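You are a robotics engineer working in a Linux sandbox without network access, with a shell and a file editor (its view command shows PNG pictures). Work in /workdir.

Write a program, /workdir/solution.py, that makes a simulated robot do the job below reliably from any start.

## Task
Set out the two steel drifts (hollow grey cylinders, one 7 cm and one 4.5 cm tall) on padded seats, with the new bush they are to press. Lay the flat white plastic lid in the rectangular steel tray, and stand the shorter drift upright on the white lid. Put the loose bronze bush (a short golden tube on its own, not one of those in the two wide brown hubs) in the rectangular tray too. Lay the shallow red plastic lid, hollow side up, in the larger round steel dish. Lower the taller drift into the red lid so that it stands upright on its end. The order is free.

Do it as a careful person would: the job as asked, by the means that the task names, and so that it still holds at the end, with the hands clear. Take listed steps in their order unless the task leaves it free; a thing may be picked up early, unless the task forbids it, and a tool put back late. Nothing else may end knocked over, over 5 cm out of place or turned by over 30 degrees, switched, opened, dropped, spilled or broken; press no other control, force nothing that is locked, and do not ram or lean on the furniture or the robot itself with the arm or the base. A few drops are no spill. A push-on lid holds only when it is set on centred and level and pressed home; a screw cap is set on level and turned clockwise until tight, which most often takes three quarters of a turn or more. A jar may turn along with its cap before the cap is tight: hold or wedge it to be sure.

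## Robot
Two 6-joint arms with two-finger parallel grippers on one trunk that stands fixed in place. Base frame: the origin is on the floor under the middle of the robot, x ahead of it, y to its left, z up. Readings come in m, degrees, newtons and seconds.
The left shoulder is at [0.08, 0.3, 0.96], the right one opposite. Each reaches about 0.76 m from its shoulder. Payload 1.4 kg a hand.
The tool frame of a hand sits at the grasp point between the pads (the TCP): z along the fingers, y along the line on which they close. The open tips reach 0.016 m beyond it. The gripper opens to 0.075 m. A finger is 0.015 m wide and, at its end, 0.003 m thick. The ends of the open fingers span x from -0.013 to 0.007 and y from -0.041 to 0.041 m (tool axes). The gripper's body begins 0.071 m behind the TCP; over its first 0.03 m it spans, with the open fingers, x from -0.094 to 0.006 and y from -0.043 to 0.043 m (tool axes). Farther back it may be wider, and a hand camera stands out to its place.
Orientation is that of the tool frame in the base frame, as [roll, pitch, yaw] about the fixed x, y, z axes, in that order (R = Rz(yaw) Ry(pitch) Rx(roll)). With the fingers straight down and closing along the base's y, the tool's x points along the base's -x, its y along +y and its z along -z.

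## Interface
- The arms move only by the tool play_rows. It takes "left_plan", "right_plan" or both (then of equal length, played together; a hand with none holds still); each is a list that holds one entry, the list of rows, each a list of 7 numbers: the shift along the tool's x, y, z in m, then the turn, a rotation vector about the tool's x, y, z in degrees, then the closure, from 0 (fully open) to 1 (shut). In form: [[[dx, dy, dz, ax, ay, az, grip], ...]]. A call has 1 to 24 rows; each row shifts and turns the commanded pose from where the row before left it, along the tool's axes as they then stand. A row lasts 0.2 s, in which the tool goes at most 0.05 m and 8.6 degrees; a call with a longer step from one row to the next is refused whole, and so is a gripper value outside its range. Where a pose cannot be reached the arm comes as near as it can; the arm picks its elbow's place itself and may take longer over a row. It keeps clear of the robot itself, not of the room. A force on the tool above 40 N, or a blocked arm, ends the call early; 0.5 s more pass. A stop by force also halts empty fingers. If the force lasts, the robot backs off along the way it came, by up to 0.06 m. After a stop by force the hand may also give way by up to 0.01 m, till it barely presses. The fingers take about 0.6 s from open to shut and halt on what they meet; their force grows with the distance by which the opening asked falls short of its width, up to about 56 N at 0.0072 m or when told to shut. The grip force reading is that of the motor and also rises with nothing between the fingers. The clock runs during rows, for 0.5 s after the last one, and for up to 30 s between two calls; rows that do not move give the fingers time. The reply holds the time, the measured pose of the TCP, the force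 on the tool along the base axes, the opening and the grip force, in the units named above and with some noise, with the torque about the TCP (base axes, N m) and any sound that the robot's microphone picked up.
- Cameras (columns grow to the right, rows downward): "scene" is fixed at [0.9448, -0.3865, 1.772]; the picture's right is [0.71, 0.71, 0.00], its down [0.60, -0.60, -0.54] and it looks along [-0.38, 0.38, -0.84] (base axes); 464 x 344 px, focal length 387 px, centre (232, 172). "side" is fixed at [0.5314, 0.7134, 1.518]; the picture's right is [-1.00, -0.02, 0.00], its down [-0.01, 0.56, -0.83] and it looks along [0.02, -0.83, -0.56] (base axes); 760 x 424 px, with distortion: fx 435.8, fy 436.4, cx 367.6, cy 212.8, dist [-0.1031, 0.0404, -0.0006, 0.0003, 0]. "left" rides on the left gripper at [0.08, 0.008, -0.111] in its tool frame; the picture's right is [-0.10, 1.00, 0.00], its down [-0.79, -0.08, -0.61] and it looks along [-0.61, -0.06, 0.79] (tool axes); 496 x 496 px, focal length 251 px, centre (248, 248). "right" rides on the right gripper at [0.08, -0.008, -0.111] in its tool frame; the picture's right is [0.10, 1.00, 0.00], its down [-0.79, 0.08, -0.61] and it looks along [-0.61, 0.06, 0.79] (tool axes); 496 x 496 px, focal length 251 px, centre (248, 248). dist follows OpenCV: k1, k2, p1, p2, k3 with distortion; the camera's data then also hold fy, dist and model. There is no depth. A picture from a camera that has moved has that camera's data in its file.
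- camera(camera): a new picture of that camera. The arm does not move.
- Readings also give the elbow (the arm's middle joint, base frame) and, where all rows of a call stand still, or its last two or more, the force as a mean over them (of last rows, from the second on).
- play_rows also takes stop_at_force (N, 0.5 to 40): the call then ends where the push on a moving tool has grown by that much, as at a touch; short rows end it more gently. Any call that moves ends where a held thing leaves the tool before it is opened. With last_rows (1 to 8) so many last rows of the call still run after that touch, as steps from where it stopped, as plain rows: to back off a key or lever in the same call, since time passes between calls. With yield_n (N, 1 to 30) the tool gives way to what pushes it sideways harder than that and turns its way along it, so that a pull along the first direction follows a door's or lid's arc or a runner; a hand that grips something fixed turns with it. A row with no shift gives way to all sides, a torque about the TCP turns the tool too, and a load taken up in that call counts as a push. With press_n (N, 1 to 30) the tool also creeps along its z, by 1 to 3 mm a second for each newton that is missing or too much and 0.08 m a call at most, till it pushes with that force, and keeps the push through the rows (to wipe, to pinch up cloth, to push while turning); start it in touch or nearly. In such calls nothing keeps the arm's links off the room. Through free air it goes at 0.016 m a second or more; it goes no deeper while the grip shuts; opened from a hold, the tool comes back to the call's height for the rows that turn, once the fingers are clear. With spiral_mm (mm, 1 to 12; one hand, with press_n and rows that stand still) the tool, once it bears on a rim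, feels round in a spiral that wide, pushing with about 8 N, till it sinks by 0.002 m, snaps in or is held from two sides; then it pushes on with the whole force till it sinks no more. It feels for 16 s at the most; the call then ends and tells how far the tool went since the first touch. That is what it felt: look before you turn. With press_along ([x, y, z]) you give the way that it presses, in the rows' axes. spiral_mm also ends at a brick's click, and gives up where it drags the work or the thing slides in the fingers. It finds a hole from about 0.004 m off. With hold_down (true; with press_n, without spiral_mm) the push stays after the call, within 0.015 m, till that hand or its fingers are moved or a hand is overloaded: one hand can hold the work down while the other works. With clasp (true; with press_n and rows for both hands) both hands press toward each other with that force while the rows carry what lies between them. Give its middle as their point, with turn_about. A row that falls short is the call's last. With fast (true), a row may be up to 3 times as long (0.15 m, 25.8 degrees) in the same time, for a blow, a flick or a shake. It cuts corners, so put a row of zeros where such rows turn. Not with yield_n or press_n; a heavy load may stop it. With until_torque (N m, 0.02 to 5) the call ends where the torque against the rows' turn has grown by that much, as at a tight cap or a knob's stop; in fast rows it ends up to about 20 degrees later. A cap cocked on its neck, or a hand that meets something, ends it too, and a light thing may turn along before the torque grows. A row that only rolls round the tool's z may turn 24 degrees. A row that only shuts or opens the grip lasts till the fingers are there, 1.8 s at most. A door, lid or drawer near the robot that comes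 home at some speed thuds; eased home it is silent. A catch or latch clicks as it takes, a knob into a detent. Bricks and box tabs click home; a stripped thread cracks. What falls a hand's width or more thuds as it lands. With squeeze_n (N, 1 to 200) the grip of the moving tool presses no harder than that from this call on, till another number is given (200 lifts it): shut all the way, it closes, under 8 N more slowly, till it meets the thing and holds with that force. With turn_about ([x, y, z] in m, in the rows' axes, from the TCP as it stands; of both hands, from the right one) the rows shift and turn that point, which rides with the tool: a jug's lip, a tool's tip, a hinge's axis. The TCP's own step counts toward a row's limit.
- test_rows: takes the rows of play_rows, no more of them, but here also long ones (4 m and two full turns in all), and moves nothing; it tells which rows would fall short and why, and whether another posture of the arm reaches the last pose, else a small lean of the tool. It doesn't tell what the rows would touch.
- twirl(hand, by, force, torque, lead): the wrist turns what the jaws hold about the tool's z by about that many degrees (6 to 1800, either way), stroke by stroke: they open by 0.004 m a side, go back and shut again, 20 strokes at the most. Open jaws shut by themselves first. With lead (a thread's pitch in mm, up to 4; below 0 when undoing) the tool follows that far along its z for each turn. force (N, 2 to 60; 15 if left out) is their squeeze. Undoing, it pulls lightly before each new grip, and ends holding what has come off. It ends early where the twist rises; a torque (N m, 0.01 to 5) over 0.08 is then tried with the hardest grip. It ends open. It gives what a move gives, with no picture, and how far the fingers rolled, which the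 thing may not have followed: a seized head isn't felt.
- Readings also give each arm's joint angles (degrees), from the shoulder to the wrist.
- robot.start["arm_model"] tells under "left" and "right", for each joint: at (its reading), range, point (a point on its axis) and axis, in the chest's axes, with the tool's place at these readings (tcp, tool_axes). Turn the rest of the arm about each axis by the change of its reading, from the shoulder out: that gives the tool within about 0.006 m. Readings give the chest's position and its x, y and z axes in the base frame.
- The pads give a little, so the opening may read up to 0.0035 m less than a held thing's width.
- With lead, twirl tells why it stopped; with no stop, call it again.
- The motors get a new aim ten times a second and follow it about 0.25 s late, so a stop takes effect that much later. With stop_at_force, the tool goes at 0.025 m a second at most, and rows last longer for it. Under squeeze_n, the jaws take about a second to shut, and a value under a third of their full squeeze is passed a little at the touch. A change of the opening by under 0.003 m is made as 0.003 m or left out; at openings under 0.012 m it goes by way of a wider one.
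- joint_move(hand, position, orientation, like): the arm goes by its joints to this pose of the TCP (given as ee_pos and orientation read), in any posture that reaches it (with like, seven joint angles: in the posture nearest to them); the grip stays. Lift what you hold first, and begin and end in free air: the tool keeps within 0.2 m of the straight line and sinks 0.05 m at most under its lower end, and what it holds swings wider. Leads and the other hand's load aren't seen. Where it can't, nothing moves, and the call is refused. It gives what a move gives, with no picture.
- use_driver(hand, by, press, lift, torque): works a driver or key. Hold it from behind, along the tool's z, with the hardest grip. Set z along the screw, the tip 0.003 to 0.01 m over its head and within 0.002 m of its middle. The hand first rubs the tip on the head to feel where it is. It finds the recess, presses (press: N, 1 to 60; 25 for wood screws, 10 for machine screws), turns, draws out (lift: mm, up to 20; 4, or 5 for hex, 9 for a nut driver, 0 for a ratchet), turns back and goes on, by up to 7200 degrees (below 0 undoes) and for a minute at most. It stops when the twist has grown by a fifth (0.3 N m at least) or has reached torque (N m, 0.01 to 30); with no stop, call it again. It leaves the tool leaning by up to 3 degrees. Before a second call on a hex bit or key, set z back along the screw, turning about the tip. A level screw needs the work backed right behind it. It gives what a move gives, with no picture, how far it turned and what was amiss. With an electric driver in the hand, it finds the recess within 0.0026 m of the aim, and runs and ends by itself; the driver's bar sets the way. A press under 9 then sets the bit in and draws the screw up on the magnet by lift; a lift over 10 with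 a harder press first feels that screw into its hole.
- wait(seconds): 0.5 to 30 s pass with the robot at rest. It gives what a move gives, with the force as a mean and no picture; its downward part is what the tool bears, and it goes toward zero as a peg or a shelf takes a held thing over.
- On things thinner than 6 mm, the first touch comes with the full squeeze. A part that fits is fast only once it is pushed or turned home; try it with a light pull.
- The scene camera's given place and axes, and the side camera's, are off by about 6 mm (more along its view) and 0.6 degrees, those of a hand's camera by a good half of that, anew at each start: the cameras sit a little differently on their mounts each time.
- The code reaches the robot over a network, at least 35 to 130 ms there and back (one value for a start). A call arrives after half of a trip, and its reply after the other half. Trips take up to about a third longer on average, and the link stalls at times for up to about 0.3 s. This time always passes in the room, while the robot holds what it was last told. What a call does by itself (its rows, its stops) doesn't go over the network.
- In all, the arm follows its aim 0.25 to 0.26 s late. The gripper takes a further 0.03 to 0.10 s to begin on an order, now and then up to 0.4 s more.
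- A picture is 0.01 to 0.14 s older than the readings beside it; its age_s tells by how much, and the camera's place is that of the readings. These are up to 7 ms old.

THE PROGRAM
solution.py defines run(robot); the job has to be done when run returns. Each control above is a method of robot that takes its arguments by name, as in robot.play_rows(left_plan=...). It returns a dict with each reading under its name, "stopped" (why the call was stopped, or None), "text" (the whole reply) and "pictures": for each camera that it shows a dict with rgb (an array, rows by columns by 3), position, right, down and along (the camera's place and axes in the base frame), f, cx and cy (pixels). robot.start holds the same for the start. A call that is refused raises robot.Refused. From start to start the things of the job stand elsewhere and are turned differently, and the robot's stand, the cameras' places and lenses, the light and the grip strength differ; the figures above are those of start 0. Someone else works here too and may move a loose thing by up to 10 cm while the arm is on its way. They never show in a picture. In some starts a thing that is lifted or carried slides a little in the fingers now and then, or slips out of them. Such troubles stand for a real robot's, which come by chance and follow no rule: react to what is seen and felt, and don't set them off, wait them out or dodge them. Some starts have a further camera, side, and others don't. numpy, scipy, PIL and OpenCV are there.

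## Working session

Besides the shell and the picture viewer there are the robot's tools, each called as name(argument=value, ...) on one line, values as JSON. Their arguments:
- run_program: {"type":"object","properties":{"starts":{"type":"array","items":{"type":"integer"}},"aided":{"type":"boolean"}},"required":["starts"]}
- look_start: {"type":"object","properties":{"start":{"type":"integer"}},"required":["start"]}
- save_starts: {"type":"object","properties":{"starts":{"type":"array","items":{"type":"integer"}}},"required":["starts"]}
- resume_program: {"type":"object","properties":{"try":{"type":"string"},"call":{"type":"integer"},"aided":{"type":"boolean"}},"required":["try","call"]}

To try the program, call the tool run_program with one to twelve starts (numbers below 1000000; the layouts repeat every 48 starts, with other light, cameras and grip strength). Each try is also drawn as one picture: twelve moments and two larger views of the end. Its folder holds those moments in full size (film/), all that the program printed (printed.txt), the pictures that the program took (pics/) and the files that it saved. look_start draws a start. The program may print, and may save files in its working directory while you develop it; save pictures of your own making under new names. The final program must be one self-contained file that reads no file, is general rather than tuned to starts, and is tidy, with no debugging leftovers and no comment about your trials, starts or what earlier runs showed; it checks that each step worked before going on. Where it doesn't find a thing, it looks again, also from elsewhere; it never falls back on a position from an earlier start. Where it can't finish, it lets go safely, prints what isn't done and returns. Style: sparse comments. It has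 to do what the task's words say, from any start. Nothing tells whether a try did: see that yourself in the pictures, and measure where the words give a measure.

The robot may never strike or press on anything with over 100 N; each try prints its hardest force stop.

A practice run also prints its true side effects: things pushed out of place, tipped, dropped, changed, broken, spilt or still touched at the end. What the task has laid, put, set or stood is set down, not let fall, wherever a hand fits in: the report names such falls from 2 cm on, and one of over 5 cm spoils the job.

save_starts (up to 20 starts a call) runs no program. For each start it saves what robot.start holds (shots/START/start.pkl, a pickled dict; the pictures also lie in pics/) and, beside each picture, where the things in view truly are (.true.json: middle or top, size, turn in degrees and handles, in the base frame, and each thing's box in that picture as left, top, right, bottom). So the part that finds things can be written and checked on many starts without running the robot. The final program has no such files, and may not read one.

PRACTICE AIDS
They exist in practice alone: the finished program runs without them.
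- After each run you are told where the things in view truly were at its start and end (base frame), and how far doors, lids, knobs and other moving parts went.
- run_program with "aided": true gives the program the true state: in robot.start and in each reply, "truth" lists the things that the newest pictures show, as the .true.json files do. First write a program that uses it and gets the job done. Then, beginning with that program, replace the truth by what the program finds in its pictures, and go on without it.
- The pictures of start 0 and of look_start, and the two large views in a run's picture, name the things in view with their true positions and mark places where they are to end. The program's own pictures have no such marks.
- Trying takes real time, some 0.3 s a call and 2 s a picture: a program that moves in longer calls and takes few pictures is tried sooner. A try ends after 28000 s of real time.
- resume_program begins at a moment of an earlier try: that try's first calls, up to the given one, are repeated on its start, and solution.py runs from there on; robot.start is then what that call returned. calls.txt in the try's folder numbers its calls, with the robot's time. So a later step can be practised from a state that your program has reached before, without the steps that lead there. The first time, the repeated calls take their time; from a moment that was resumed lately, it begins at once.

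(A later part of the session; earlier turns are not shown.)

```bash
cd /workdir; cat src/h_find.py src/i_watch.py src/j_moves.py src/k_job.py
```

```text
def odds_map(view, name, places, yaw, step):
    """Log odds for a thing at each of many places, leaving aside what may hide it."""
    odds = np.zeros(len(places))
    ahead = (places - view.pose[0]) @ view.pose[1][:, 2] > 0.05
    todo = np.flatnonzero(ahead & (abs(view.project(places) - view.size / 2) < 0.55 * view.size).all(1))
    for part in np.array_split(todo, 1 + len(todo) // 2000) if len(todo) else ():
        eye = view.pose[0] - places[part]
        turns = np.full(len(part), yaw) if name == "tray" else np.arctan2(eye[:, 1], eye[:, 0])
        axes = rot(turns[:, None] * UP)
        points, tangents, outer = contour(name, np.median(np.einsum("ki,kij->kj", eye, axes), 0))
        few = np.linspace(0, len(points) - 1, 36).astype(int)
        points, tangents = placed((places[part], axes), points[few]), tangents[few] @ axes.swapaxes(1, 2)
        odds[part] = traits(view, name, places[part], points, tangents, outer[few], step) @ LOOKS[name] / len(few)
    return odds


def vacant(world, name, places):
    """Where a thing would not run through another."""
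    radius, height, _ = SHAPES[name]
    free = world.past_edge(places) > -0.005
    for other in world.level:
        origin, axes = world.frame(other)
        apart = beyond_rim(other, (places - origin) @ axes)
        apart = abs(apart) if other in CARRIERS[name] else apart
        level = (places[:, 2] < origin[2] + SHAPES[other][1] - 0.001) & (places[:, 2] + height > origin[2] + 0.001)
        free &= ~level | (apart > radius - 0.005)
    return free


def search(world, views, name):
    """The likeliest (log odds, place, yaw) of a thing anywhere on the bench."""
    step = 0.005 if CARRIERS[name] else 0.008
    grid = np.mgrid[0.34:0.85:step, -0.56:0.56:step, 0:1][..., 0]
    places = grid.reshape(3, -1).T
    places[:, 2] = world.surface(places, name)
    free, peaks = vacant(world, name, places).reshape(grid.shape[1:]), []
    for yaw in np.radians(np.arange(-80, 91, 10)) if name == "tray" else [0.0]:
        total = sum(maximum_filter(odds_map(view, name, places, yaw, step).reshape(free.shape), 3) for view in views)
        total = np.where(free, cv2.blur(total, (3, 3)), -99)
        peaks += [(total.flat[k], k, yaw) for k in np.flatnonzero((total == maximum_filter(total, 7)) & free)]
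    finds = [(-99.0, None, 0.0)]
    for _, k, yaw in sorted(peaks, reverse=True)[:8]:
        odds, shifts = zip(*(world.evidence(view, name, places[k], rot(UP * yaw), 0.008) for view in views))
        finds.append((sum(odds), places[k] + np.average(shifts, 0, np.maximum(odds, 0.01)), yaw))
    return max(finds, key=lambda find: find[0])


def take_stock(world, views, names):
    """Bring the named things up to date from a set of pictures; return the log odds of each."""
    x, cov, last_seen, finds = world.x, world.cov.copy(), dict(world.last_seen), {}
    for needed in (1.0, 4.0, 1.0, None):
        world.x, world.cov, world.last_seen = x.copy(), cov.copy(), dict(last_seen)
        for name in set(finds) & set(world.level):
            world.assume(name, finds[name][0], 0.008, finds[name][1])
        odds = Counter()
        for view in views:
            odds.update(world.update(view))
        for name in list(world.level):
            if odds[name] < DOUBT:
                world.forget(name)
        missing = [name for name in names if name not in world.level]
        if not missing or needed is None:
            return odds
        usable = [view for view in views if view.aligned]
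        if len(usable) == len(world.fixed):
            missing = [name for name in missing if not CARRIERS[name]] or missing
        for name in missing:
            found, place, yaw = search(world, usable, name)
            if found > needed:
                finds[name] = place, yaw
                world.assume(name, place, 0.008, yaw)


CONTAINERS = ("tray", "dish")

# Where a hand looks from: ahead of its start, out from the middle, and its azimuth inward.
VANTAGES = [(0.08, 0.19, 8), (0.14, 0.12, 12), (0.04, 0.3, -4), (0.1, 0.06, 0)]


class Setback(Exception):
    """A step did not work; the things must be looked for again."""


class Watcher:
    """Moves the hands through free air and keeps the estimate of the world up to date."""

    def __init__(self, robot):
        self.robot, self.world = robot, World(robot.start)
        self.arms = {side: Arm(robot, self.world, side) for side in SIGN}
        self.home = {side: (arm.pose()[0] + [-0.03, 0, 0.18], attitude(0, 40)) for side, arm in self.arms.items()}
        self.doubts, self.odds = Counter(), Counter()

    def note(self, *a):
        pass

    def load(self, arm):
        return load_points(arm.holds.name, arm.holds.frame) if arm.holds else None

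    def holding(self, arm):
        return arm.holds and 0.6 * arm.holds.width - 0.001 < arm.gap < arm.holds.width + 0.005

    def check_hold(self, arm):
        if arm.holds and not self.holding(arm):
            raise Setback(f"the {arm.holds.name} is not between the fingers")

    def go(self, arm, *poses, **options):
        if not arm.move(*poses, **options):
            raise Setback(f"the {arm.side} hand was stopped")
        self.check_hold(arm)

    def cross(self, arm, target):
        """Bring the hand over a pose, no higher than the things on the way require."""
        start, load = arm.pose(), self.load(arm)
        points = np.vstack(hand_points(MAX_GAP) + (() if load is None else (load,)))
        line = [start] + between(start, target, 0.03)
        known = len(self.world.level) + sum(bool(a.holds) for a in self.arms.values()) == len(SHAPES)
        for level in BENCH + np.arange(0.02 if known else 0.08, 0.125, 0.01):
            path = [raised(arm, (p, R), max(p[2], level - (points @ R[2]).min())) for p, R in line]
            if room_along(self.world, path, arm.gap, load) > 0.015:
                break
        self.go(arm, *path, step=0.031)

    def picture(self, camera):
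        """A new view, with the robot and what it holds masked out."""
        view = View(camera, self.robot.camera(camera=camera)["pictures"][camera])
        if camera in SIGN:
            arm = self.arms[camera]
            self.world.mask_hand(view, arm.gap)
            if arm.holds:
                hide(view, self.load(arm), 6)
            return view
        self.world.aim(view, self.world.x)
        ball = 0.04 * np.vstack([np.eye(3), -np.eye(3)])
        for arm in self.arms.values():
            joints = posture(arm.side, *arm.pose())[2][:5]
            joints = np.vstack([joints, placed(arm.pose(), np.array([[-OFFSET, 0, -0.1]]))])
            for part in [np.vstack([a + ball, b + ball]) for a, b in zip(joints, joints[1:])]:
                hide(view, part)
            for part in gripper_parts(arm.gap):
                hide(view, placed(arm.pose(), part))
        return view

    def watch(self, arm):
        return self.world.update(self.picture(arm.side))

    def confirm(self, arm, *names):
        """Look again, and give up the step if one of these things has gone from its place."""
        for name in names:
            self.world.loosen(name, 0.002)
        odds = self.watch(arm)
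        for name in names:
            if odds.get(name, 0) < DOUBT - max(0, self.doubts[name] - 1):
                self.doubts[name] += 1
                raise Setback(f"the {name} is not where it was")

    def rise(self):
        for side, arm in self.arms.items():
            self.go(arm, (self.home[side][0] - 0.09 * UP, attitude(0, 10)), self.home[side])

    def survey(self, vantage):
        """Look at the whole bench with every camera."""
        ahead, out, inward = vantage
        views = []
        for side, arm in self.arms.items():
            place = np.array([self.home[side][0][0] + 0.03 + ahead, out * SIGN[side], BENCH + 0.17])
            self.cross(arm, (place, attitude(-inward * SIGN[side], 35)))
            views.append(self.picture(side))
            self.cross(arm, self.home[side])
            self.world.loosen(side, 0.004)
        views = [self.picture(camera) for camera in self.world.fixed] + views
        held = [arm.holds.name for arm in self.arms.values() if arm.holds]
        for name in self.world.level:
            self.world.loosen(name, 0.002)
        self.odds = take_stock(self.world, views, [name for name in SHAPES if name not in held])


class Handler(Watcher):
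    """The single moves: taking, carrying and setting down."""

    def descend(self, arm, pose, heights):
        """Come down toward a pose in steps, each of which mends the error of the last."""
        for height in heights:
            if arm.pose()[0][2] - pose[0][2] > height:
                self.go(arm, above(arm, pose, height), step=0.006)

    def bear_down(self, arm, pose, give):
        """Lower the hand from about this pose until something holds it up by `give`."""
        for depth in np.arange(give - 0.002, give + 0.016, 0.003):
            arm.push(shifted(pose, -depth * UP), step=0.004)
            if arm.read()[0][2] - arm.goal[0][2] > give:
                return

    def grasp(self, arm, name, width, squeeze):
        foot = self.world.place(name)
        arm.set_gap(0, squeeze_n=squeeze)
        origin, axes = in_tool(arm.pose(), foot)
        del self.world.level[name]
        arm.holds = Hold(name, width, (origin * [1, 0, 1], axes))
        self.check_hold(arm)

    def release(self, arm, gap, foot):
        name, arm.holds = arm.holds.name, None
        arm.set_gap(gap)
        self.world.assume(name, np.r_[foot[:2], self.world.surface(foot, name)], 0.005)
        if self.world.seat(name):
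            self.world.loosen(self.world.seat(name), 0.003)

    def take(self, arm, name, pose):
        grip, tilt = GRIPS[name], tilt_of(pose[1])
        arm.set_gap(grip.take, squeeze_n=200)
        self.cross(arm, shifted(run_up(pose), 0.04 * UP))
        self.confirm(arm, name)
        score, pose = plan_take(arm, name, tilt)
        if score < -0.003:
            raise Setback(f"no room to take the {name}")
        foot = self.world.place(name)
        self.cross(arm, run_up(pose))
        self.go(arm, run_up(pose), step=0.015, tolerance=0.002)
        self.confirm(arm, name)
        pose = shifted(pose, self.world.place(name) - foot)
        self.go(arm, shifted(pose, 0.003 * UP), step=0.01, tolerance=0.0015)
        self.go(arm, pose, step=0.01)
        self.grasp(arm, name, 2 * SHAPES[name][0], grip.squeeze)
        self.go(arm, raised(arm, pose, pose[0][2] + 0.025), step=0.006, tolerance=0.004)
        self.watch(arm)

    def set_down(self, arm, spots):
        """Stand what the hand holds on one of the places that `spots()` gives."""
        name = arm.holds.name
        grip = GRIPS[name]

        def plan():
            upright = tilt_of(arm.holds.frame[1].T)
            score, pose = plan_set(arm, name, arm.holds.frame, spots(), upright + np.arange(-grip.lean, grip.lean + 1, 3))
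            self.note("plan", name, score, pose)
            if score < -0.006:
                raise Setback(f"no room to set the {name} down")
            return pose

        self.cross(arm, above(arm, plan(), 0.03))
        self.confirm(arm, *CONTAINERS)
        pose = plan()
        self.cross(arm, above(arm, pose, 0.03))
        self.descend(arm, pose, (0.03, 0.022))
        self.watch(arm)
        self.descend(arm, pose, (0.014, 0.008, 0.003))
        under = self.world.surface(placed(pose, arm.holds.frame[0][None])[0], name)
        if placed(pose, self.load(arm))[:, 2].min() - under < 0.003:
            self.bear_down(arm, pose, 0.012 if "drift" in name else 0.005)
        else:
            self.go(arm, pose, step=0.005)
        self.check_hold(arm)
        self.release(arm, grip.leave, placed(arm.pose(), arm.holds.frame[0][None])[0])
        self.go(arm, pose, run_up(pose), overhead(arm, run_up(pose)), step=0.01)
        self.watch(arm)

    def draw_to_edge(self, arm):
        """Hook the white lid from behind and draw it until it overhangs the bench."""
        arm.set_gap(HOOK_GAP, squeeze_n=200)
        self.cross(arm, shifted(plan_hook(arm)[1], 0.06 * UP))
        self.confirm(arm, "white lid")
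        score, pose = plan_hook(arm)
        if score < -0.002:
            raise Setback("no room to draw the white lid to the edge")
        lid = self.world.place("white lid")
        self.cross(arm, shifted(pose, 0.02 * UP))
        self.go(arm, shifted(pose, 0.02 * UP), step=0.015, tolerance=0.002)
        self.confirm(arm, "white lid")
        pose = shifted(pose, self.world.place("white lid") - lid)
        self.go(arm, shifted(pose, 0.008 * UP), step=0.005, tolerance=0.002)
        self.bear_down(arm, pose, 0.005)
        pressed, back, drawn = self.world.true_tool(arm.side, *arm.goal), -forward(pose), 0.0
        for _ in range(4):
            p, R = arm.pose()
            lid = p + R @ TIP + hook_lead(tilt_of(R)) * back
            left = (self.world.past_edge(lid) - LID_INSET - 0.002) / -back[0]
            if left < 0.002:
                break
            drawn += left
            arm.push(shifted(pressed, drawn * back))
        arm.push((p - 0.004 * back + 0.003 * UP, R))
        self.go(arm, (p - 0.008 * back + 0.03 * UP, R), step=0.01)
        self.world.assume("white lid", np.r_[lid[:2], BENCH], 0.005)
        self.cross(arm, (lid * [1, 1, 0] - 0.07 * heading(0) + (BENCH + 0.08) * UP, attitude(0, 50)))
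        self.confirm(arm, "white lid")

    def pinch(self, arm):
        """Take the white lid by its overhang."""
        score, pose = plan_pinch(arm)
        self.note("pinch", score, pose)
        if score < 0:
            raise Setback("no room to pinch the white lid")
        arm.set_gap(PINCH_GAP, squeeze_n=200)
        self.cross(arm, shifted(backed(pose), 0.05 * UP))
        self.confirm(arm, "white lid")
        R = pose[1]
        pose = pinching(self.world, np.degrees(np.arctan2(R[1, 2], R[0, 2])), tilt_of(R), 90 * np.sign(R[2, 1]))
        self.go(arm, backed(pose), step=0.015, tolerance=0.003)
        self.go(arm, pose, step=0.008, tolerance=0.002)
        self.grasp(arm, "white lid", SHAPES["white lid"][1], 40)
        arm.holds = arm.holds._replace(frame=pinched(np.sign(R[2, 1]), arm.holds.frame[0][2]))
        self.go(arm, shifted(pose, 0.035 * UP), step=0.008)

    def lay(self, arm):
        """Rest the white lid's far edge in the tray and let it slip off the lower finger."""
        def plan():
            score, pose = plan_lay(arm, arm.holds.frame)
            self.note("lay", score, pose)
            if score < -0.006:
                raise Setback("no room to lay the white lid in the tray")
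            return pose

        self.cross(arm, above(arm, plan(), 0.03))
        self.confirm(arm, "tray")
        pose = plan()
        self.cross(arm, above(arm, pose, 0.03))
        self.descend(arm, pose, (0.03, 0.018, 0.008))
        self.bear_down(arm, pose, 0.004)
        self.check_hold(arm)
        p, R = arm.pose()
        self.release(arm, SLIP_GAP, p + R @ arm.holds.frame[0] + LID_RADIUS * (R[:, 2] - forward((p, R))))
        self.go(arm, slid_out((p, R)), step=0.003)
        self.go(arm, overhead(arm, slid_out((p, R))), step=0.015)
        self.watch(arm)


SEATS = {"white lid": "tray", "bush": "tray", "short drift": "white lid", "red lid": "dish", "tall drift": "red lid"}
EASY = 0.003


class Job(Handler):
    """Picks the next move from what the cameras show, until everything is on its seat."""

    def pending(self):
        return [name for name in SEATS if not self.seated(name)]

    def seated(self, name):
        if name in CONTAINERS:
            return name in self.world.level
        return self.world.seat(name) == SEATS[name] and self.seated(SEATS[name])

    def options(self):
        """Scored (score, arm, name, pose) for the things that can go to their seats now, in the preferred order."""
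        world = self.world
        for name in self.pending():
            if name in world.level and self.seated(SEATS[name]):
                middle = (world.place(name) + world.place(SEATS[name])) / 2
                for arm in sorted(self.arms.values(), key=lambda a: -SIGN[a.side] * middle[1]):
                    if name == "white lid":
                        score, pose = plan_white_lid(arm), None
                    else:
                        score, pose = plan_carry(arm, name, spots_on(world, name, SEATS[name]))
                    yield score, arm, name, pose

    def best_option(self):
        best = -1.0, None, None, None
        for option in self.options():
            best = max(best, option, key=lambda o: o[0])
            if best[0] > EASY:
                break
        return best

    def deliver(self, arm):
        name = arm.holds.name
        if not self.seated(SEATS[name]):
            raise Setback(f"the {SEATS[name]} is not ready for the {name}")
        if name == "white lid":
            self.lay(arm)
        else:
            self.set_down(arm, lambda: spots_on(self.world, name, SEATS[name]))

    def step(self):
        """Bring one thing nearer to its seat; false if there is no way to."""
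        for arm in self.arms.values():
            if arm.holds:
                self.deliver(arm)
                return True
        score, arm, name, pose = self.best_option()
        self.note("OPTION", name, arm and arm.side, score, pose)
        if score < -0.004:
            return False
        if name != "white lid":
            self.take(arm, name, pose)
        else:
            if self.world.past_edge(self.world.place(name)) > LID_READY:
                self.draw_to_edge(arm)
            if self.world.past_edge(self.world.place(name)) > LID_READY:
                raise Setback("the white lid does not overhang enough")
            self.pinch(arm)
        self.deliver(arm)
        return True

    def recover(self):
        """Let go of what is not properly held and draw the hands away from the bench."""
        for arm in self.arms.values():
            if arm.holds and not self.holding(arm):
                arm.holds = None
            if not arm.holds and arm.grip > 0.9:
                arm.set_gap(0.055, squeeze_n=200)
            pose = arm.pose()
            if pose[0][2] < BENCH + 0.1:
                clear = above(arm, pose, 0.03) if arm.holds else run_up(pose)
                arm.move(clear, overhead(arm, clear, self.load(arm)), step=0.01)

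    def work(self):
        self.rise()
        looks = 0
        for _ in range(30):
            try:
                self.survey(VANTAGES[looks % len(VANTAGES)])
                if not self.pending():
                    return
                missing = len(self.world.level) + sum(bool(arm.holds) for arm in self.arms.values()) < len(SHAPES)
                if (missing and looks < len(VANTAGES) - 1) or not self.world.edge or not self.step():
                    looks += 1
                    if looks > len(VANTAGES):
                        return
                else:
                    looks = 0
            except Setback as setback:
                print(f"Looking again: {setback}.")
                self.note("SETBACK", setback)
                self.recover()


def run(robot):
    job = Job(robot)
    job.work()
    for name in job.pending():
        print(f"Not done: the {name} is not on its seat, the {SEATS[name]}.")
```

```bash
cd /workdir; cat dev/e10.py dev/xl.py dev/tr.py dev/mk.sh dev/load.py dev/pm.py; cat /tmp/t4.py
```

```text
import builtins
def err(w,n):
    if n not in TRUTH or n not in w.level: return ''
    return '(%.0f,%.0f)'%tuple((w.place(n)-TRUTH[n][0])[:2]*1e3)
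_watch=Watcher.watch
def watch(s,arm):
    o=_watch(s,arm); w=s.world; x=''
    if arm.holds and arm.holds.name in FRESH:
        n=arm.holds.name; p,R=arm.pose(); c=(TRUTH[n][3]-p)-R@(arm.holds.frame[0]+arm.holds.frame[1][:,2]*SHAPES[n][1]/2); x='held off %s tilt %s'%(np.round(c*1e3),TRUTH[n][2])
    say('   see',s.robot.n,' '.join('%s%.1f%s'%(k[:2],v,err(w,k)) for k,v in o.items()),'d',np.round((arm.pose()[0]-arm.read()[0])*1e3),x); return o
Watcher.watch=watch
_survey=Watcher.survey
def survey(s,v):
    _survey(s,v); w=s.world
    say('SURVEY',s.robot.n,' '.join('%s%.0f%s'%(k[:2],s.odds[k],err(w,k)) for k in w.level),'missing',[k for k in SHAPES if k not in w.level],'edge',[round(e[1],3) for e in w.edge.values()])
Watcher.survey=survey
def run(robot):
    r=Spy(robot); j=Job(r); J.append(j)
    try: j.work()
    finally: r.dump()
    print('pending',j.pending())
import pickle
np.set_printoptions(precision=4, suppress=True, linewidth=200)
def say(*a): print(*a,file=open('out.txt','a'))
LOG=[]; TRUTH={}; MOVES=[]; J=[]; FRESH={}
class Spy:
    def __init__(s,robot): s.r=robot; s.start=robot.start; s.Refused=robot.Refused; s.rd={k:v for k,v in robot.start.items() if k not in('pictures','text','truth','arm_model')}; TRUTH.update(truths(robot.start.get('truth',[]))); s.n=0
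    def camera(s,**k):
        r=s.r.camera(**k); s.n+=1; r['rd']=dict(s.rd); r.pop('text',0); FRESH.clear(); FRESH.update(truths(r.get('truth',[]))); TRUTH.update(FRESH)
        if J: w=J[0].world; r['state']=dict(x=w.x.copy(),cov=w.cov.copy(),level=dict(w.level),holds={k:tuple(a.holds) if a.holds else None for k,a in J[0].arms.items()},last=dict(w.last_seen))
        r['known']=dict(TRUTH); LOG.append((s.n,k['camera'],r)); return r
    def play_rows(s,**k):
        r=s.r.play_rows(**k); s.n+=1; s.rd={a:v for a,v in r.items() if a not in('pictures','text','truth')}
        if r['stopped']: say('   STOP',s.n,r['stopped'][:140])
        x=[l for l in r['text'].split('\n') if not l.startswith(('left','right','chest','time','stop','truth')) and l.strip()]
        if x: say('   TEXT',s.n,str(x)[:200])
        return r
    def test_rows(s,**k): s.n+=1; return s.r.test_rows(**k)
    def dump(s): pickle.dump((s.start,LOG,MOVES),open('log.pkl','wb'))
_play=Arm.play
def play(s,poses,**o):
    ok=_play(s,poses,**o); MOVES.append((s.robot.n,s.side,s.command,s.goal,s.read(),s.pose(),s.reply[s.side+'_force'],s.gap)); return ok
Arm.play=play
def brief(x):
    if isinstance(x,tuple) and len(x)==2 and np.shape(x[1])==(3,3): return '%s az%.0f t%.0f'%(np.round(x[0],3),np.degrees(np.arctan2(x[1][1,2],x[1][0,2])),tilt_of(x[1]))
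    if isinstance(x,float): return '%.4f'%x
    return x
def note(s,*a): say('#%d'%s.robot.n,*map(brief,a))
Watcher.note=note
def show(a,tag=''):
    p,R=a.pose(); q,Q=a.read(); L=a.reply
    say(f"  {tag} #{a.robot.n} {a.side[0]}",p,'t%.1f'%tilt_of(R),'err',np.round((q-a.goal[0])*1e3),'F',np.round(L[a.side+'_force']),'gap',a.gap,L[a.side+'_finger_force'],'slack %.0f/%.0f'%(posture(a.side,q,Q)[1]*1e3,posture(a.side,p,R)[1]*1e3))
def wrap(cls,name):
    f=getattr(cls,name)
    def g(s,arm,*a,**k):
        try: return f(s,arm,*a,**k)
        finally: show(arm,name)
    setattr(cls,name,g)
for n in ('grasp','release','bear_down'): wrap(Handler,n)
def truths(T):
    out={}
    for t in T:
        if t['name']=='steel parts tray' and 'top' in t and 'tray' not in out: out['tray']=(np.r_[t['top'][:2],.9],np.radians((t.get('yaw',0)+180)%180-90),0,np.array(t['top']))
        if 'centre' not in t or 'size' not in t: continue
        n={'tub lid':'white lid','red lid':'red lid','spare bronze bush':'bush','steel parts dish':'dish','steel parts tray':'tray'}.get(t['name'])
        if t['name']=='bush drift': n='tall drift' if max(t['size'])>0.06 else 'short drift'
        if n: out[n]=(np.r_[t['centre'][:2],t['foot_top_z'][0]],np.radians((t.get('yaw',0)+180)%180-90) if n=='tray' else 0.0,t.get('tilt'),np.array(t['centre']))
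    return out
#!/bin/bash
cd /workdir
cat src/[a-k]_*.py dev/tr.py dev/xl.py $1 > solution.py
import glob,pickle,json,time,sys,os
for f in sorted(glob.glob('/workdir/src/*.py')): exec(compile(open(f).read(),f,'exec'))
exec(open('/workdir/dev/tr.py').read())
def overlay(w,view,k=1,names=None):
    im=cv2.resize(view.rgb[:,:,::-1],None,fx=k,fy=k,interpolation=cv2.INTER_CUBIC)
    for n in names or w.level:
        for u in w.edges(view,n,w.x)[1]: cv2.circle(im,tuple(np.int32((u+.5)*k)),1,(0,255,0),-1)
    return im
def save(ims,cols,f='/workdir/dev/m.png'):
    ims=list(ims); h=max(i.shape[0] for i in ims); w=max(i.shape[1] for i in ims)
    ims=[cv2.copyMakeBorder(i,0,h-i.shape[0],0,w-i.shape[1],0) for i in ims]
    while len(ims)%cols: ims.append(np.zeros_like(ims[0]))
    cv2.imwrite(f,np.vstack([np.hstack(ims[i:i+cols]) for i in range(0,len(ims),cols)]))
def start(s): return pickle.load(open(f'/workdir/shots/{s}/start.pkl','rb'))
def true_things(s):
    T={}
    for f in glob.glob(f'/workdir/shots/{s}/pics/*.true.json'): T.update(truths(json.load(open(f))['things']))
    return T
class Stub:
    def __init__(s,st): s.start=st
import sys,cv2,glob,numpy as np
run=sys.argv[1]; names=sys.argv[2].split(','); cols=int(sys.argv[3]); H=int(sys.argv[4]) if len(sys.argv)>4 else 496
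ims=[]
for n in names:
  for f in sorted(glob.glob(f'runs/{run}*/pics/{n}*.png')):
    im=cv2.imread(f); im=cv2.resize(im,(int(im.shape[1]*H/im.shape[0]),H),interpolation=cv2.INTER_AREA if H<im.shape[0] else cv2.INTER_CUBIC)
    cv2.putText(im,f.split('/')[-1][:-4],(5,20),0,0.6,(0,255,255),2); ims.append(im)
rows=[np.hstack(ims[i:i+cols]) for i in range(0,len(ims),cols)]
w=max(r.shape[1] for r in rows)
cv2.imwrite('dev/m.png',np.vstack([cv2.copyMakeBorder(r,0,0,0,w-r.shape[1],0) for r in rows]))
exec(open('/workdir/dev/load.py').read())
np.set_printoptions(precision=3,suppress=True,linewidth=200)
_s=search
def search(w,views,name):
    t=time.time(); r=_s(w,views,name); print('%s:%.1f(%dv,%.0fs)'%(name[:2],r[0],len(views),time.time()-t),end=' '); return r
for d in sorted(glob.glob(sys.argv[1])):
    st,LOG,MOVES=pickle.load(open(d+'/log.pkl','rb')); st['pictures'].pop('side',0); w=World(st); T=truths(st['truth'])
    views=[View('scene',st['pictures']['scene'])]
    for k,cam,r in LOG[:2]:
        v=View(cam,r['pictures'][cam]); w.mask_hand(v,.075); views.append(v); T.update(truths(r['truth']))
    odds=take_stock(w,views,list(SHAPES))
    print('\n  ',d[-7:],' '.join('%s%.0f%s'%(n[:2],odds[n],np.round((w.place(n)-T[n][0])[:2]*1e3)) for n in w.level),'edge',[round((e[1]-T['tray'][0][0]+.2)*1e3) for e in w.edge.values()])
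```

```bash
cd /workdir; dev/mk.sh dev/e10.py; python3 -c "import solution"
```

```text
(no output)
```

run_program(starts=[2,1,0], aided=true)

```text
start 2: the program ran to its end; ended at 290 s after 203 calls; force stops 0; side effects: none; picture: runs/018_start2/film.png
truly, at the start (base frame, m): tub lid middle [0.532, -0.215, 0.902], turned 169.0 degrees; steel parts tray top [0.68, -0.13, 0.902], turned -90.0 degrees; bush drift middle [0.539, 0.015, 0.922], turned -141.0 degrees; spare bronze bush middle [0.54, -0.13, 0.91], turned -90.0 degrees; red lid middle [0.527, 0.284, 0.906], turned 6.0 degrees; dish top [0.68, 0.09, 0.914], turned -90.0 degrees; bush drift middle [0.533, 0.076, 0.935], turned 164.0 degrees; red lid top [0.527, 0.284, 0.904], turned 6.0 degrees; hex key middle [0.654, -0.484, 0.902], turned -175.0 degrees; steel parts tray middle [0.68, -0.13, 0.928], turned -90.0 degrees; steel parts dish middle [0.68, 0.09, 0.921], turned -90.0 degrees; ring pliers middle [0.794, -0.478, 0.906], turned -90.0 degrees; pliers handle middle [0.781, -0.526, 0.906], turned to -0.0 degrees (shut 0.0, open 24.0); funnel middle [0.83, 0.19, 0.962], turned -90.0 degrees
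truly, at the end (base frame, m): tub lid middle [0.701, -0.104, 0.906], turned -170.0 degrees; steel parts tray top [0.68, -0.13, 0.902], turned -90.0 degrees; bush drift middle [0.701, -0.104, 0.931], turned 178.0 degrees; spare bronze bush middle [0.691, -0.176, 0.914], turned -116.0 degrees; red lid middle [0.683, 0.087, 0.92], turned -11.0 degrees; dish top [0.68, 0.09, 0.914], turned -90.0 degrees; bush drift middle [0.687, 0.086, 0.953], turned 173.0 degrees; red lid top [0.683, 0.087, 0.918], turned -11.0 degrees; steel parts tray middle [0.68, -0.13, 0.928], turned -90.0 degrees; hex key middle [0.654, -0.484, 0.902], turned -175.0 degrees; steel parts dish middle [0.68, 0.09, 0.921], turned -90.0 degrees
truly, parts that move: pliers handle turns from 0 (shut) to 24 (open) degrees: -0 at the start, -0 to -0 on the way, -0 at the end; test key slides from 0 (shut) to 2 (open) mm: -0 at the start, -0 to -0 on the way, -0 at the end; tester on key slides from 0 (shut) to 2 (open) mm: -0 at the start, -0 to -0 on the way, -0 at the end
pending []

start 1: the program ran to its end; ended at 279 s after 202 calls; force stops 0; side effects: none; picture: runs/018_start1/film.png
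truly, at the start (base frame, m): tub lid middle [0.58, -0.302, 0.902], turned 170.0 degrees; steel parts tray top [0.73, -0.18, 0.902], turned -90.0 degrees; bush drift middle [0.6, -0.111, 0.922], turned -19.0 degrees; spare bronze bush middle [0.59, -0.18, 0.91], turned -90.0 degrees; red lid middle [0.608, 0.229, 0.906], turned 56.0 degrees; dish top [0.711, 0.033, 0.914], turned -96.0 degrees; bush drift middle [0.585, 0.013, 0.935], turned 68.0 degrees; red lid top [0.608, 0.229, 0.904], turned 56.0 degrees; steel parts tray middle [0.73, -0.18, 0.928], turned -90.0 degrees; hex key middle [0.704, -0.534, 0.902], turned -175.0 degrees; steel parts dish middle [0.711, 0.033, 0.921], turned -96.0 degrees
truly, at the end (base frame, m): tub lid middle [0.746, -0.145, 0.906], turned 166.0 degrees; steel parts tray top [0.73, -0.18, 0.902], turned -90.0 degrees; bush drift middle [0.733, -0.146, 0.931], turned -27.0 degrees; spare bronze bush middle [0.725, -0.216, 0.914], turned -104.0 degrees; red lid middle [0.71, 0.032, 0.92], turned 44.0 degrees; dish top [0.711, 0.033, 0.914], turned -96.0 degrees; bush drift middle [0.716, 0.03, 0.953], turned 74.0 degrees; red lid top [0.71, 0.032, 0.918], turned 44.0 degrees; steel parts tray middle [0.73, -0.18, 0.928], turned -90.0 degrees; hex key middle [0.704, -0.534, 0.902], turned -175.0 degrees
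truly, parts that move: pliers handle turns from 0 (shut) to 24 (open) degrees: -0 at the start, -0 to -0 on the way, -0 at the end; test key slides from 0 (shut) to 2 (open) mm: -0 at the start, -0 to -0 on the way, -0 at the end; tester on key slides from 0 (shut) to 2 (open) mm: -0 at the start, -0 to -0 on the way, -0 at the end
pending []

start 0: the program ran to its end; ended at 374 s after 245 calls; force stops 0; side effects: none; picture: runs/018_start0/film.png
truly, at the start (base frame, m): tub lid middle [0.582, -0.313, 0.902], turned -95.0 degrees; steel parts tray top [0.73, -0.18, 0.902], turned -90.0 degrees; bush drift middle [0.591, -0.034, 0.922], turned 74.0 degrees; spare bronze bush middle [0.59, -0.18, 0.91], turned -90.0 degrees; red lid middle [0.687, 0.234, 0.906], turned 77.0 degrees; dish top [0.73, 0.04, 0.914], turned -90.0 degrees; bush drift middle [0.558, 0.115, 0.935], turned 132.0 degrees; red lid top [0.687, 0.234, 0.904], turned 77.0 degrees; steel parts tray middle [0.73, -0.18, 0.928], turned -90.0 degrees; hex key middle [0.704, -0.534, 0.902], turned -175.0 degrees; steel parts dish middle [0.73, 0.04, 0.921], turned -90.0 degrees
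truly, at the end (base frame, m): tub lid middle [0.751, -0.151, 0.906], turned -102.0 degrees; steel parts tray top [0.73, -0.18, 0.902], turned -90.0 degrees; bush drift middle [0.738, -0.15, 0.931], turned 73.0 degrees; spare bronze bush middle [0.726, -0.216, 0.914], turned -97.0 degrees; red lid middle [0.709, 0.04, 0.92], turned 71.0 degrees; dish top [0.73, 0.04, 0.914], turned -90.0 degrees; bush drift middle [0.711, 0.038, 0.953], turned 131.0 degrees; red lid top [0.709, 0.04, 0.918], turned 71.0 degrees; steel parts tray middle [0.73, -0.18, 0.928], turned -90.0 degrees; hex key middle [0.704, -0.534, 0.902], turned -175.0 degrees
truly, parts that move: pliers handle turns from 0 (shut) to 24 (open) degrees: -0 at the start, -0 to -0 on the way, -0 at the end; test key slides from 0 (shut) to 2 (open) mm: -0 at the start, -0 to -0 on the way, -0 at the end; tester on key slides from 0 (shut) to 2 (open) mm: -0 at the start, -0 to -0 on the way, -0 at the end; bath heat key slides from 0 (shut) to 2 (open) mm: -0 at the start, -0 to -0 on the way, -0 at the end; bath start key slides from 0 (shut) to 2 (open) mm: -0 at the start, -0 to -0 on the way, -0 at the end
Looking again: the short drift is not where it was.
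Looking again: the left hand was stopped.
Looking again: the red lid is not between the fingers.
pending []
```

```bash
cd /workdir; cut -c1-220 runs/018_start0/out.txt
```

```text
SURVEY 10 tr19(11,-1) di12(8,-3) re34(7,-3) wh21(11,-5) bu31(8,-6) sh32(9,-6) ta23(8,-5) missing [] edge [np.float64(0.537), np.float64(0.54)]
#10 OPTION white lid right 0.0114 None
   see 13 tr2.4(10,-1) bu5.6(8,-6) wh4.6(10,-5) d [ 6. -5.  4.] 
   see 20 tr4.3(9,-1) wh7.4(10,-5) d [ 7. -5.  3.] 
  bear_down #25 r [ 0.6344 -0.319   0.914 ] t42.5 err [ 1. -1.  7.] F [1. 0. 4.] gap 0.05 0.0 slack 64/63
   see 31 tr2.8(10,-1) di3.1(8,-3) bu8.8(8,-6) sh2.5(8,-5) wh9.2(11,-5) d [ 7. -5.  5.] 
#31 pinch 0.0117 [ 0.517 -0.328  0.903] az15 t84
   see 34 tr2.3(10,-1) bu5.5(8,-6) wh9.8(9,-5) d [ 3. -7.  9.] 
  grasp #38 r [ 0.5175 -0.3284  0.9079] t84.5 err [1. 0. 5.] F [ 0. -0. -0.] gap 0.0043 33.8 slack 281/278
#39 lay 0.0094 [ 0.731 -0.154  0.958] az2 t52
   see 41 tr4.5(9,-1) d [11. -7.  5.] held off [-13.   6.   2.] tilt 38
#41 lay 0.0094 [ 0.73  -0.154  0.958] az2 t52
  bear_down #47 r [ 0.733  -0.1545  0.9557] t53.1 err [ 3. -0.  6.] F [-2. -1.  2.] gap 0.0041 33.9 slack 29/24
  release #48 r [ 0.7331 -0.1545  0.9547] t53.0 err [ 3. -0.  5.] F [-2. -1.  1.] gap 0.0121 0.1 slack 29/24
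   see 51 tr5.1(7,-0) wh8.4(10,-4) d [10. -6.  5.] 
SURVEY 59 tr18(7,-2) di11(8,-2) re37(7,-3) bu29(8,-5) sh28(8,-5) ta27(7,-5) wh14(6,-3) missing [] edge [np.float64(0.537), np.float64(0.538)]
#59 OPTION bush right 0.0049 [ 0.59  -0.187  0.922] az12 t55
   see 62 tr2.4(7,-2) di5.9(8,-2) re3.6(7,-3) sh5.2(8,-5) bu11.3(9,-5) d [ 3. -6.  7.] 
   see 65 tr4.5(8,-2) di3.5(8,-3) re4.5(7,-2) sh5.6(8,-4) bu10.5(9,-7) d [-1. -6.  9.] 
  grasp #69 r [ 0.5934 -0.1887  0.9218] t55.2 err [ 2. -0. -0.] F [-1.  0.  0.] gap 0.0265 20.6 slack 135/139
   see 72 tr6.8(8,-2) di3.5(8,-2) sh3.7(8,-4) d [-1. -8.  7.] held off [-8.  7.  1.] tilt 1
#72 plan bush 0.0041 [ 0.733 -0.227  0.926] az-2 t55
   see 74 tr2.6(6,-5) wh2.5(7,-2) d [ 0. -5.  4.] held off [-12.   8.   1.] tilt 1
#74 plan bush 0.0060 [ 0.731 -0.222  0.931] az6 t55
   see 78 tr-0.1(6,-5) d [-0. -5.  7.] held off [-11.   5.  -2.] tilt 1
  release #83 r [ 0.7317 -0.2217  0.9287] t55.5 err [ 1. -0. -2.] F [-2. -0. -2.] gap 0.0355 0.0 slack 9/14
   see 85 tr5.0(5,-3) di1.0(8,-3) d [ 0. -5.  6.] 
SURVEY 93 tr17(9,-2) di12(8,-3) re36(7,-2) sh30(8,-5) ta26(8,-4) wh12(7,-3) bu30(8,-4) missing [] edge [np.float64(0.538), np.float64(0.54)]
#93 OPTION short drift right 0.0087 [ 0.594 -0.041  0.936] az26 t61
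   see 96 tr1.7(9,-3) di3.8(7,-3) re10.3(7,-2) ta4.6(8,-4) sh-8.2(-18,-60) d [ 5. -4.  7.] 
#96 SETBACK the short drift is not where it was
SURVEY 105 tr17(10,-2) di9(8,-3) re35(7,-3) ta26(8,-5) wh12(6,-3) bu26(8,-4) sh20(9,-5) missing [] edge [np.float64(0.538), np.float64(0.541)]
#105 OPTION short drift right 0.0054 [0.632 0.042 0.936] az15 t61
   see 108 tr2.1(10,-1) di5.6(8,-3) re2.7(7,-3) ta5.5(8,-5) sh7.3(9,-5) d [ 3. -3.  5.] 
   see 115 tr1.8(10,-1) di4.0(8,-3) re2.8(7,-3) ta3.3(8,-5) sh5.0(9,-6) d [ 1. -3.  5.] 
  grasp #120 r [0.6339 0.0411 0.9382] t61.7 err [1. 0. 2.] F [ 4.  3. -0.] gap 0.0353 55.7 slack 30/34
   see 123 tr0.8(10,-1) di2.9(8,-3) re5.6(7,-3) ta4.3(8,-5) d [ 1. -3.  3.] held off [-10.   6.   0.] tilt 1
#123 plan short drift 0.0094 [ 0.735 -0.155  0.947] az12 t62
   see 126 tr2.6(10,-1) di2.7(7,-5) wh1.1(6,-3) d [-1. -1.  4.] held off [-7.  3.  1.] tilt 2
#126 plan short drift 0.0090 [ 0.735 -0.155  0.947] az12 t62
   see 130 tr-1.3(10,-1) di1.5(7,-5) d [-2. -1.  4.] held off [-7.  3.  1.] tilt 0
  bear_down #136 r [ 0.7391 -0.1549  0.9456] t63.7 err [ 4. -0. 14.] F [-6. -1. -1.] gap 0.0353 55.6 slack 15/20
  release #137 r [ 0.7424 -0.1535  0.949 ] t65.0 err [ 7.  1. 17.] F [-0.  1.  1.] gap 0.0601 0.1 slack 15/20
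   see 139 tr2.8(11,-2) di2.9(6,-4) wh1.6(6,-4) bu4.4(6,-4) sh8.8(9,-3) d [ 1. -2.  6.] 
SURVEY 147 tr19(9,-1) di11(6,-3) re37(7,-3) ta25(7,-5) wh8(8,-4) bu26(7,-3) sh26(8,-3) missing [] edge [np.float64(0.538), np.float64(0.539)]
#147 OPTION red lid left -0.0013 [0.687 0.232 0.918] az-6 t52
   see 150 di6.0(6,-3) re10.5(6,-2) d [ 10.   3. -23.] 
   see 154 di7.9(6,-3) re11.5(7,-1) d [  8.   2. -24.] 
  grasp #158 l [0.6873 0.235  0.919 ] t51.9 err [0. 1. 1.] F [-6. -0. -0.] gap 0.0664 14.2 slack 71/46
   see 161 di5.1(6,-3) d [  8.   3. -25.] held off [-7.  1. -1.] tilt 1
#161 plan red lid 0.0000 [0.705 0.038 0.948] az-5 t64
   STOP 162 stopped in row 13 (left hand): the held thing left the tool; the commanded pose is now the measured one
   TEXT 162 ['heard: thud']
#162 SETBACK the left hand was stopped
#163 SETBACK the red lid is not between the fingers
SURVEY 172 tr19(9,-1) di12(7,-3) ta25(7,-5) wh7(9,-4) bu23(7,-3) sh26(7,-2) re36(7,-3) missing [] edge [np.float64(0.538), np.float64(0.539)]
#172 OPTION red lid left -0.0013 [0.695 0.232 0.918] az-6 t52
   see 175 di5.8(7,-3) re10.3(6,-2) d [  9.   2. -23.] 
   see 178 di7.0(7,-3) re11.0(6,-2) d [  8.   3. -23.] 
  grasp #183 l [0.6975 0.2322 0.9218] t52.8 err [ 3. -1.  4.] F [2. 0. 1.] gap 0.0637 12.2 slack 63/39
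   see 186 di4.7(7,-3) d [  7.   4. -25.] held off [-7.  1. -0.] tilt 0
#186 plan red lid 0.0024 [0.708 0.038 0.952] az-5 t65
   see 189 tr3.7(9,1) di3.8(6,-5) sh2.1(7,-2) d [ 16.   2. -29.] held off [-8.  7. -0.] tilt 13
#189 plan red lid 0.0024 [0.707 0.036 0.952] az-5 t65
   see 193 tr2.7(10,1) di5.0(6,-5) d [ 14.   4. -30.] held off [-6.  6.  1.] tilt 13
  release #198 l [0.7068 0.0344 0.9502] t65.0 err [-0. -1. -1.] F [-4.  2. -0.] gap 0.0747 0.0 slack 35/11
   see 200 tr3.1(10,1) di7.0(7,-4) sh4.0(7,-2) re3.2(4,-5) d [ 16.   4. -30.] 
SURVEY 208 tr18(8,0) di8(8,-3) ta25(7,-5) wh7(9,-4) bu24(6,-2) sh28(7,-2) re27(5,-4) missing [] edge [np.float64(0.538), np.float64(0.539)]
#208 OPTION tall drift left 0.0111 [0.558 0.113 0.956] az-21 t67
   see 211 tr5.4(9,1) di0.6(8,-3) sh2.3(7,-2) ta6.2(7,-5) d [ 17.   1. -29.] 
   see 214 tr5.4(9,1) di2.1(8,-3) ta4.6(5,-6) d [ 17.   1. -29.] 
  grasp #218 l [0.5566 0.1112 0.9568] t67.1 err [ 0. -1.  1.] F [-2.  2.  1.] gap 0.0317 55.3 slack 206/183
   see 222 tr6.1(9,1) di2.5(8,-4) d [ 16.   1. -32.] held off [-6.  5. -1.] tilt 0
#222 plan tall drift 0.0119 [0.707 0.038 0.975] az-22 t67
   see 224 tr6.1(9,-1) di4.1(8,-4) sh1.9(7,-2) re4.4(5,-4) d [ 18.   4. -34.] held off [-8.  5.  0.] tilt 1
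#224 plan tall drift 0.0119 [0.707 0.038 0.975] az-22 t67
   see 228 tr6.2(9,-1) di5.9(8,-4) sh1.3(7,-2) d [ 18.   4. -34.] held off [-8.  5.  1.] tilt 0
  bear_down #234 l [0.7103 0.0369 0.9735] t69.1 err [ 3. -1. 15.] F [ 0. -0.  0.] gap 0.0317 55.7 slack 47/24
  release #235 l [0.7157 0.0344 0.9835] t71.8 err [ 7. -3. 25.] F [ 1. -1.  1.] gap 0.0596 0.0 slack 47/23
   see 237 tr6.0(9,-1) di3.8(8,-4) sh3.2(7,-2) re2.2(3,-3) ta3.1(7,-4) d [ 18.   3. -33.] 
SURVEY 245 tr17(9,-3) di7(9,-3) wh7(9,-3) bu25(5,-1) sh27(7,-2) re17(4,-4) ta4(7,-4) missing [] edge [np.float64(0.539), np.float64(0.538)]
```

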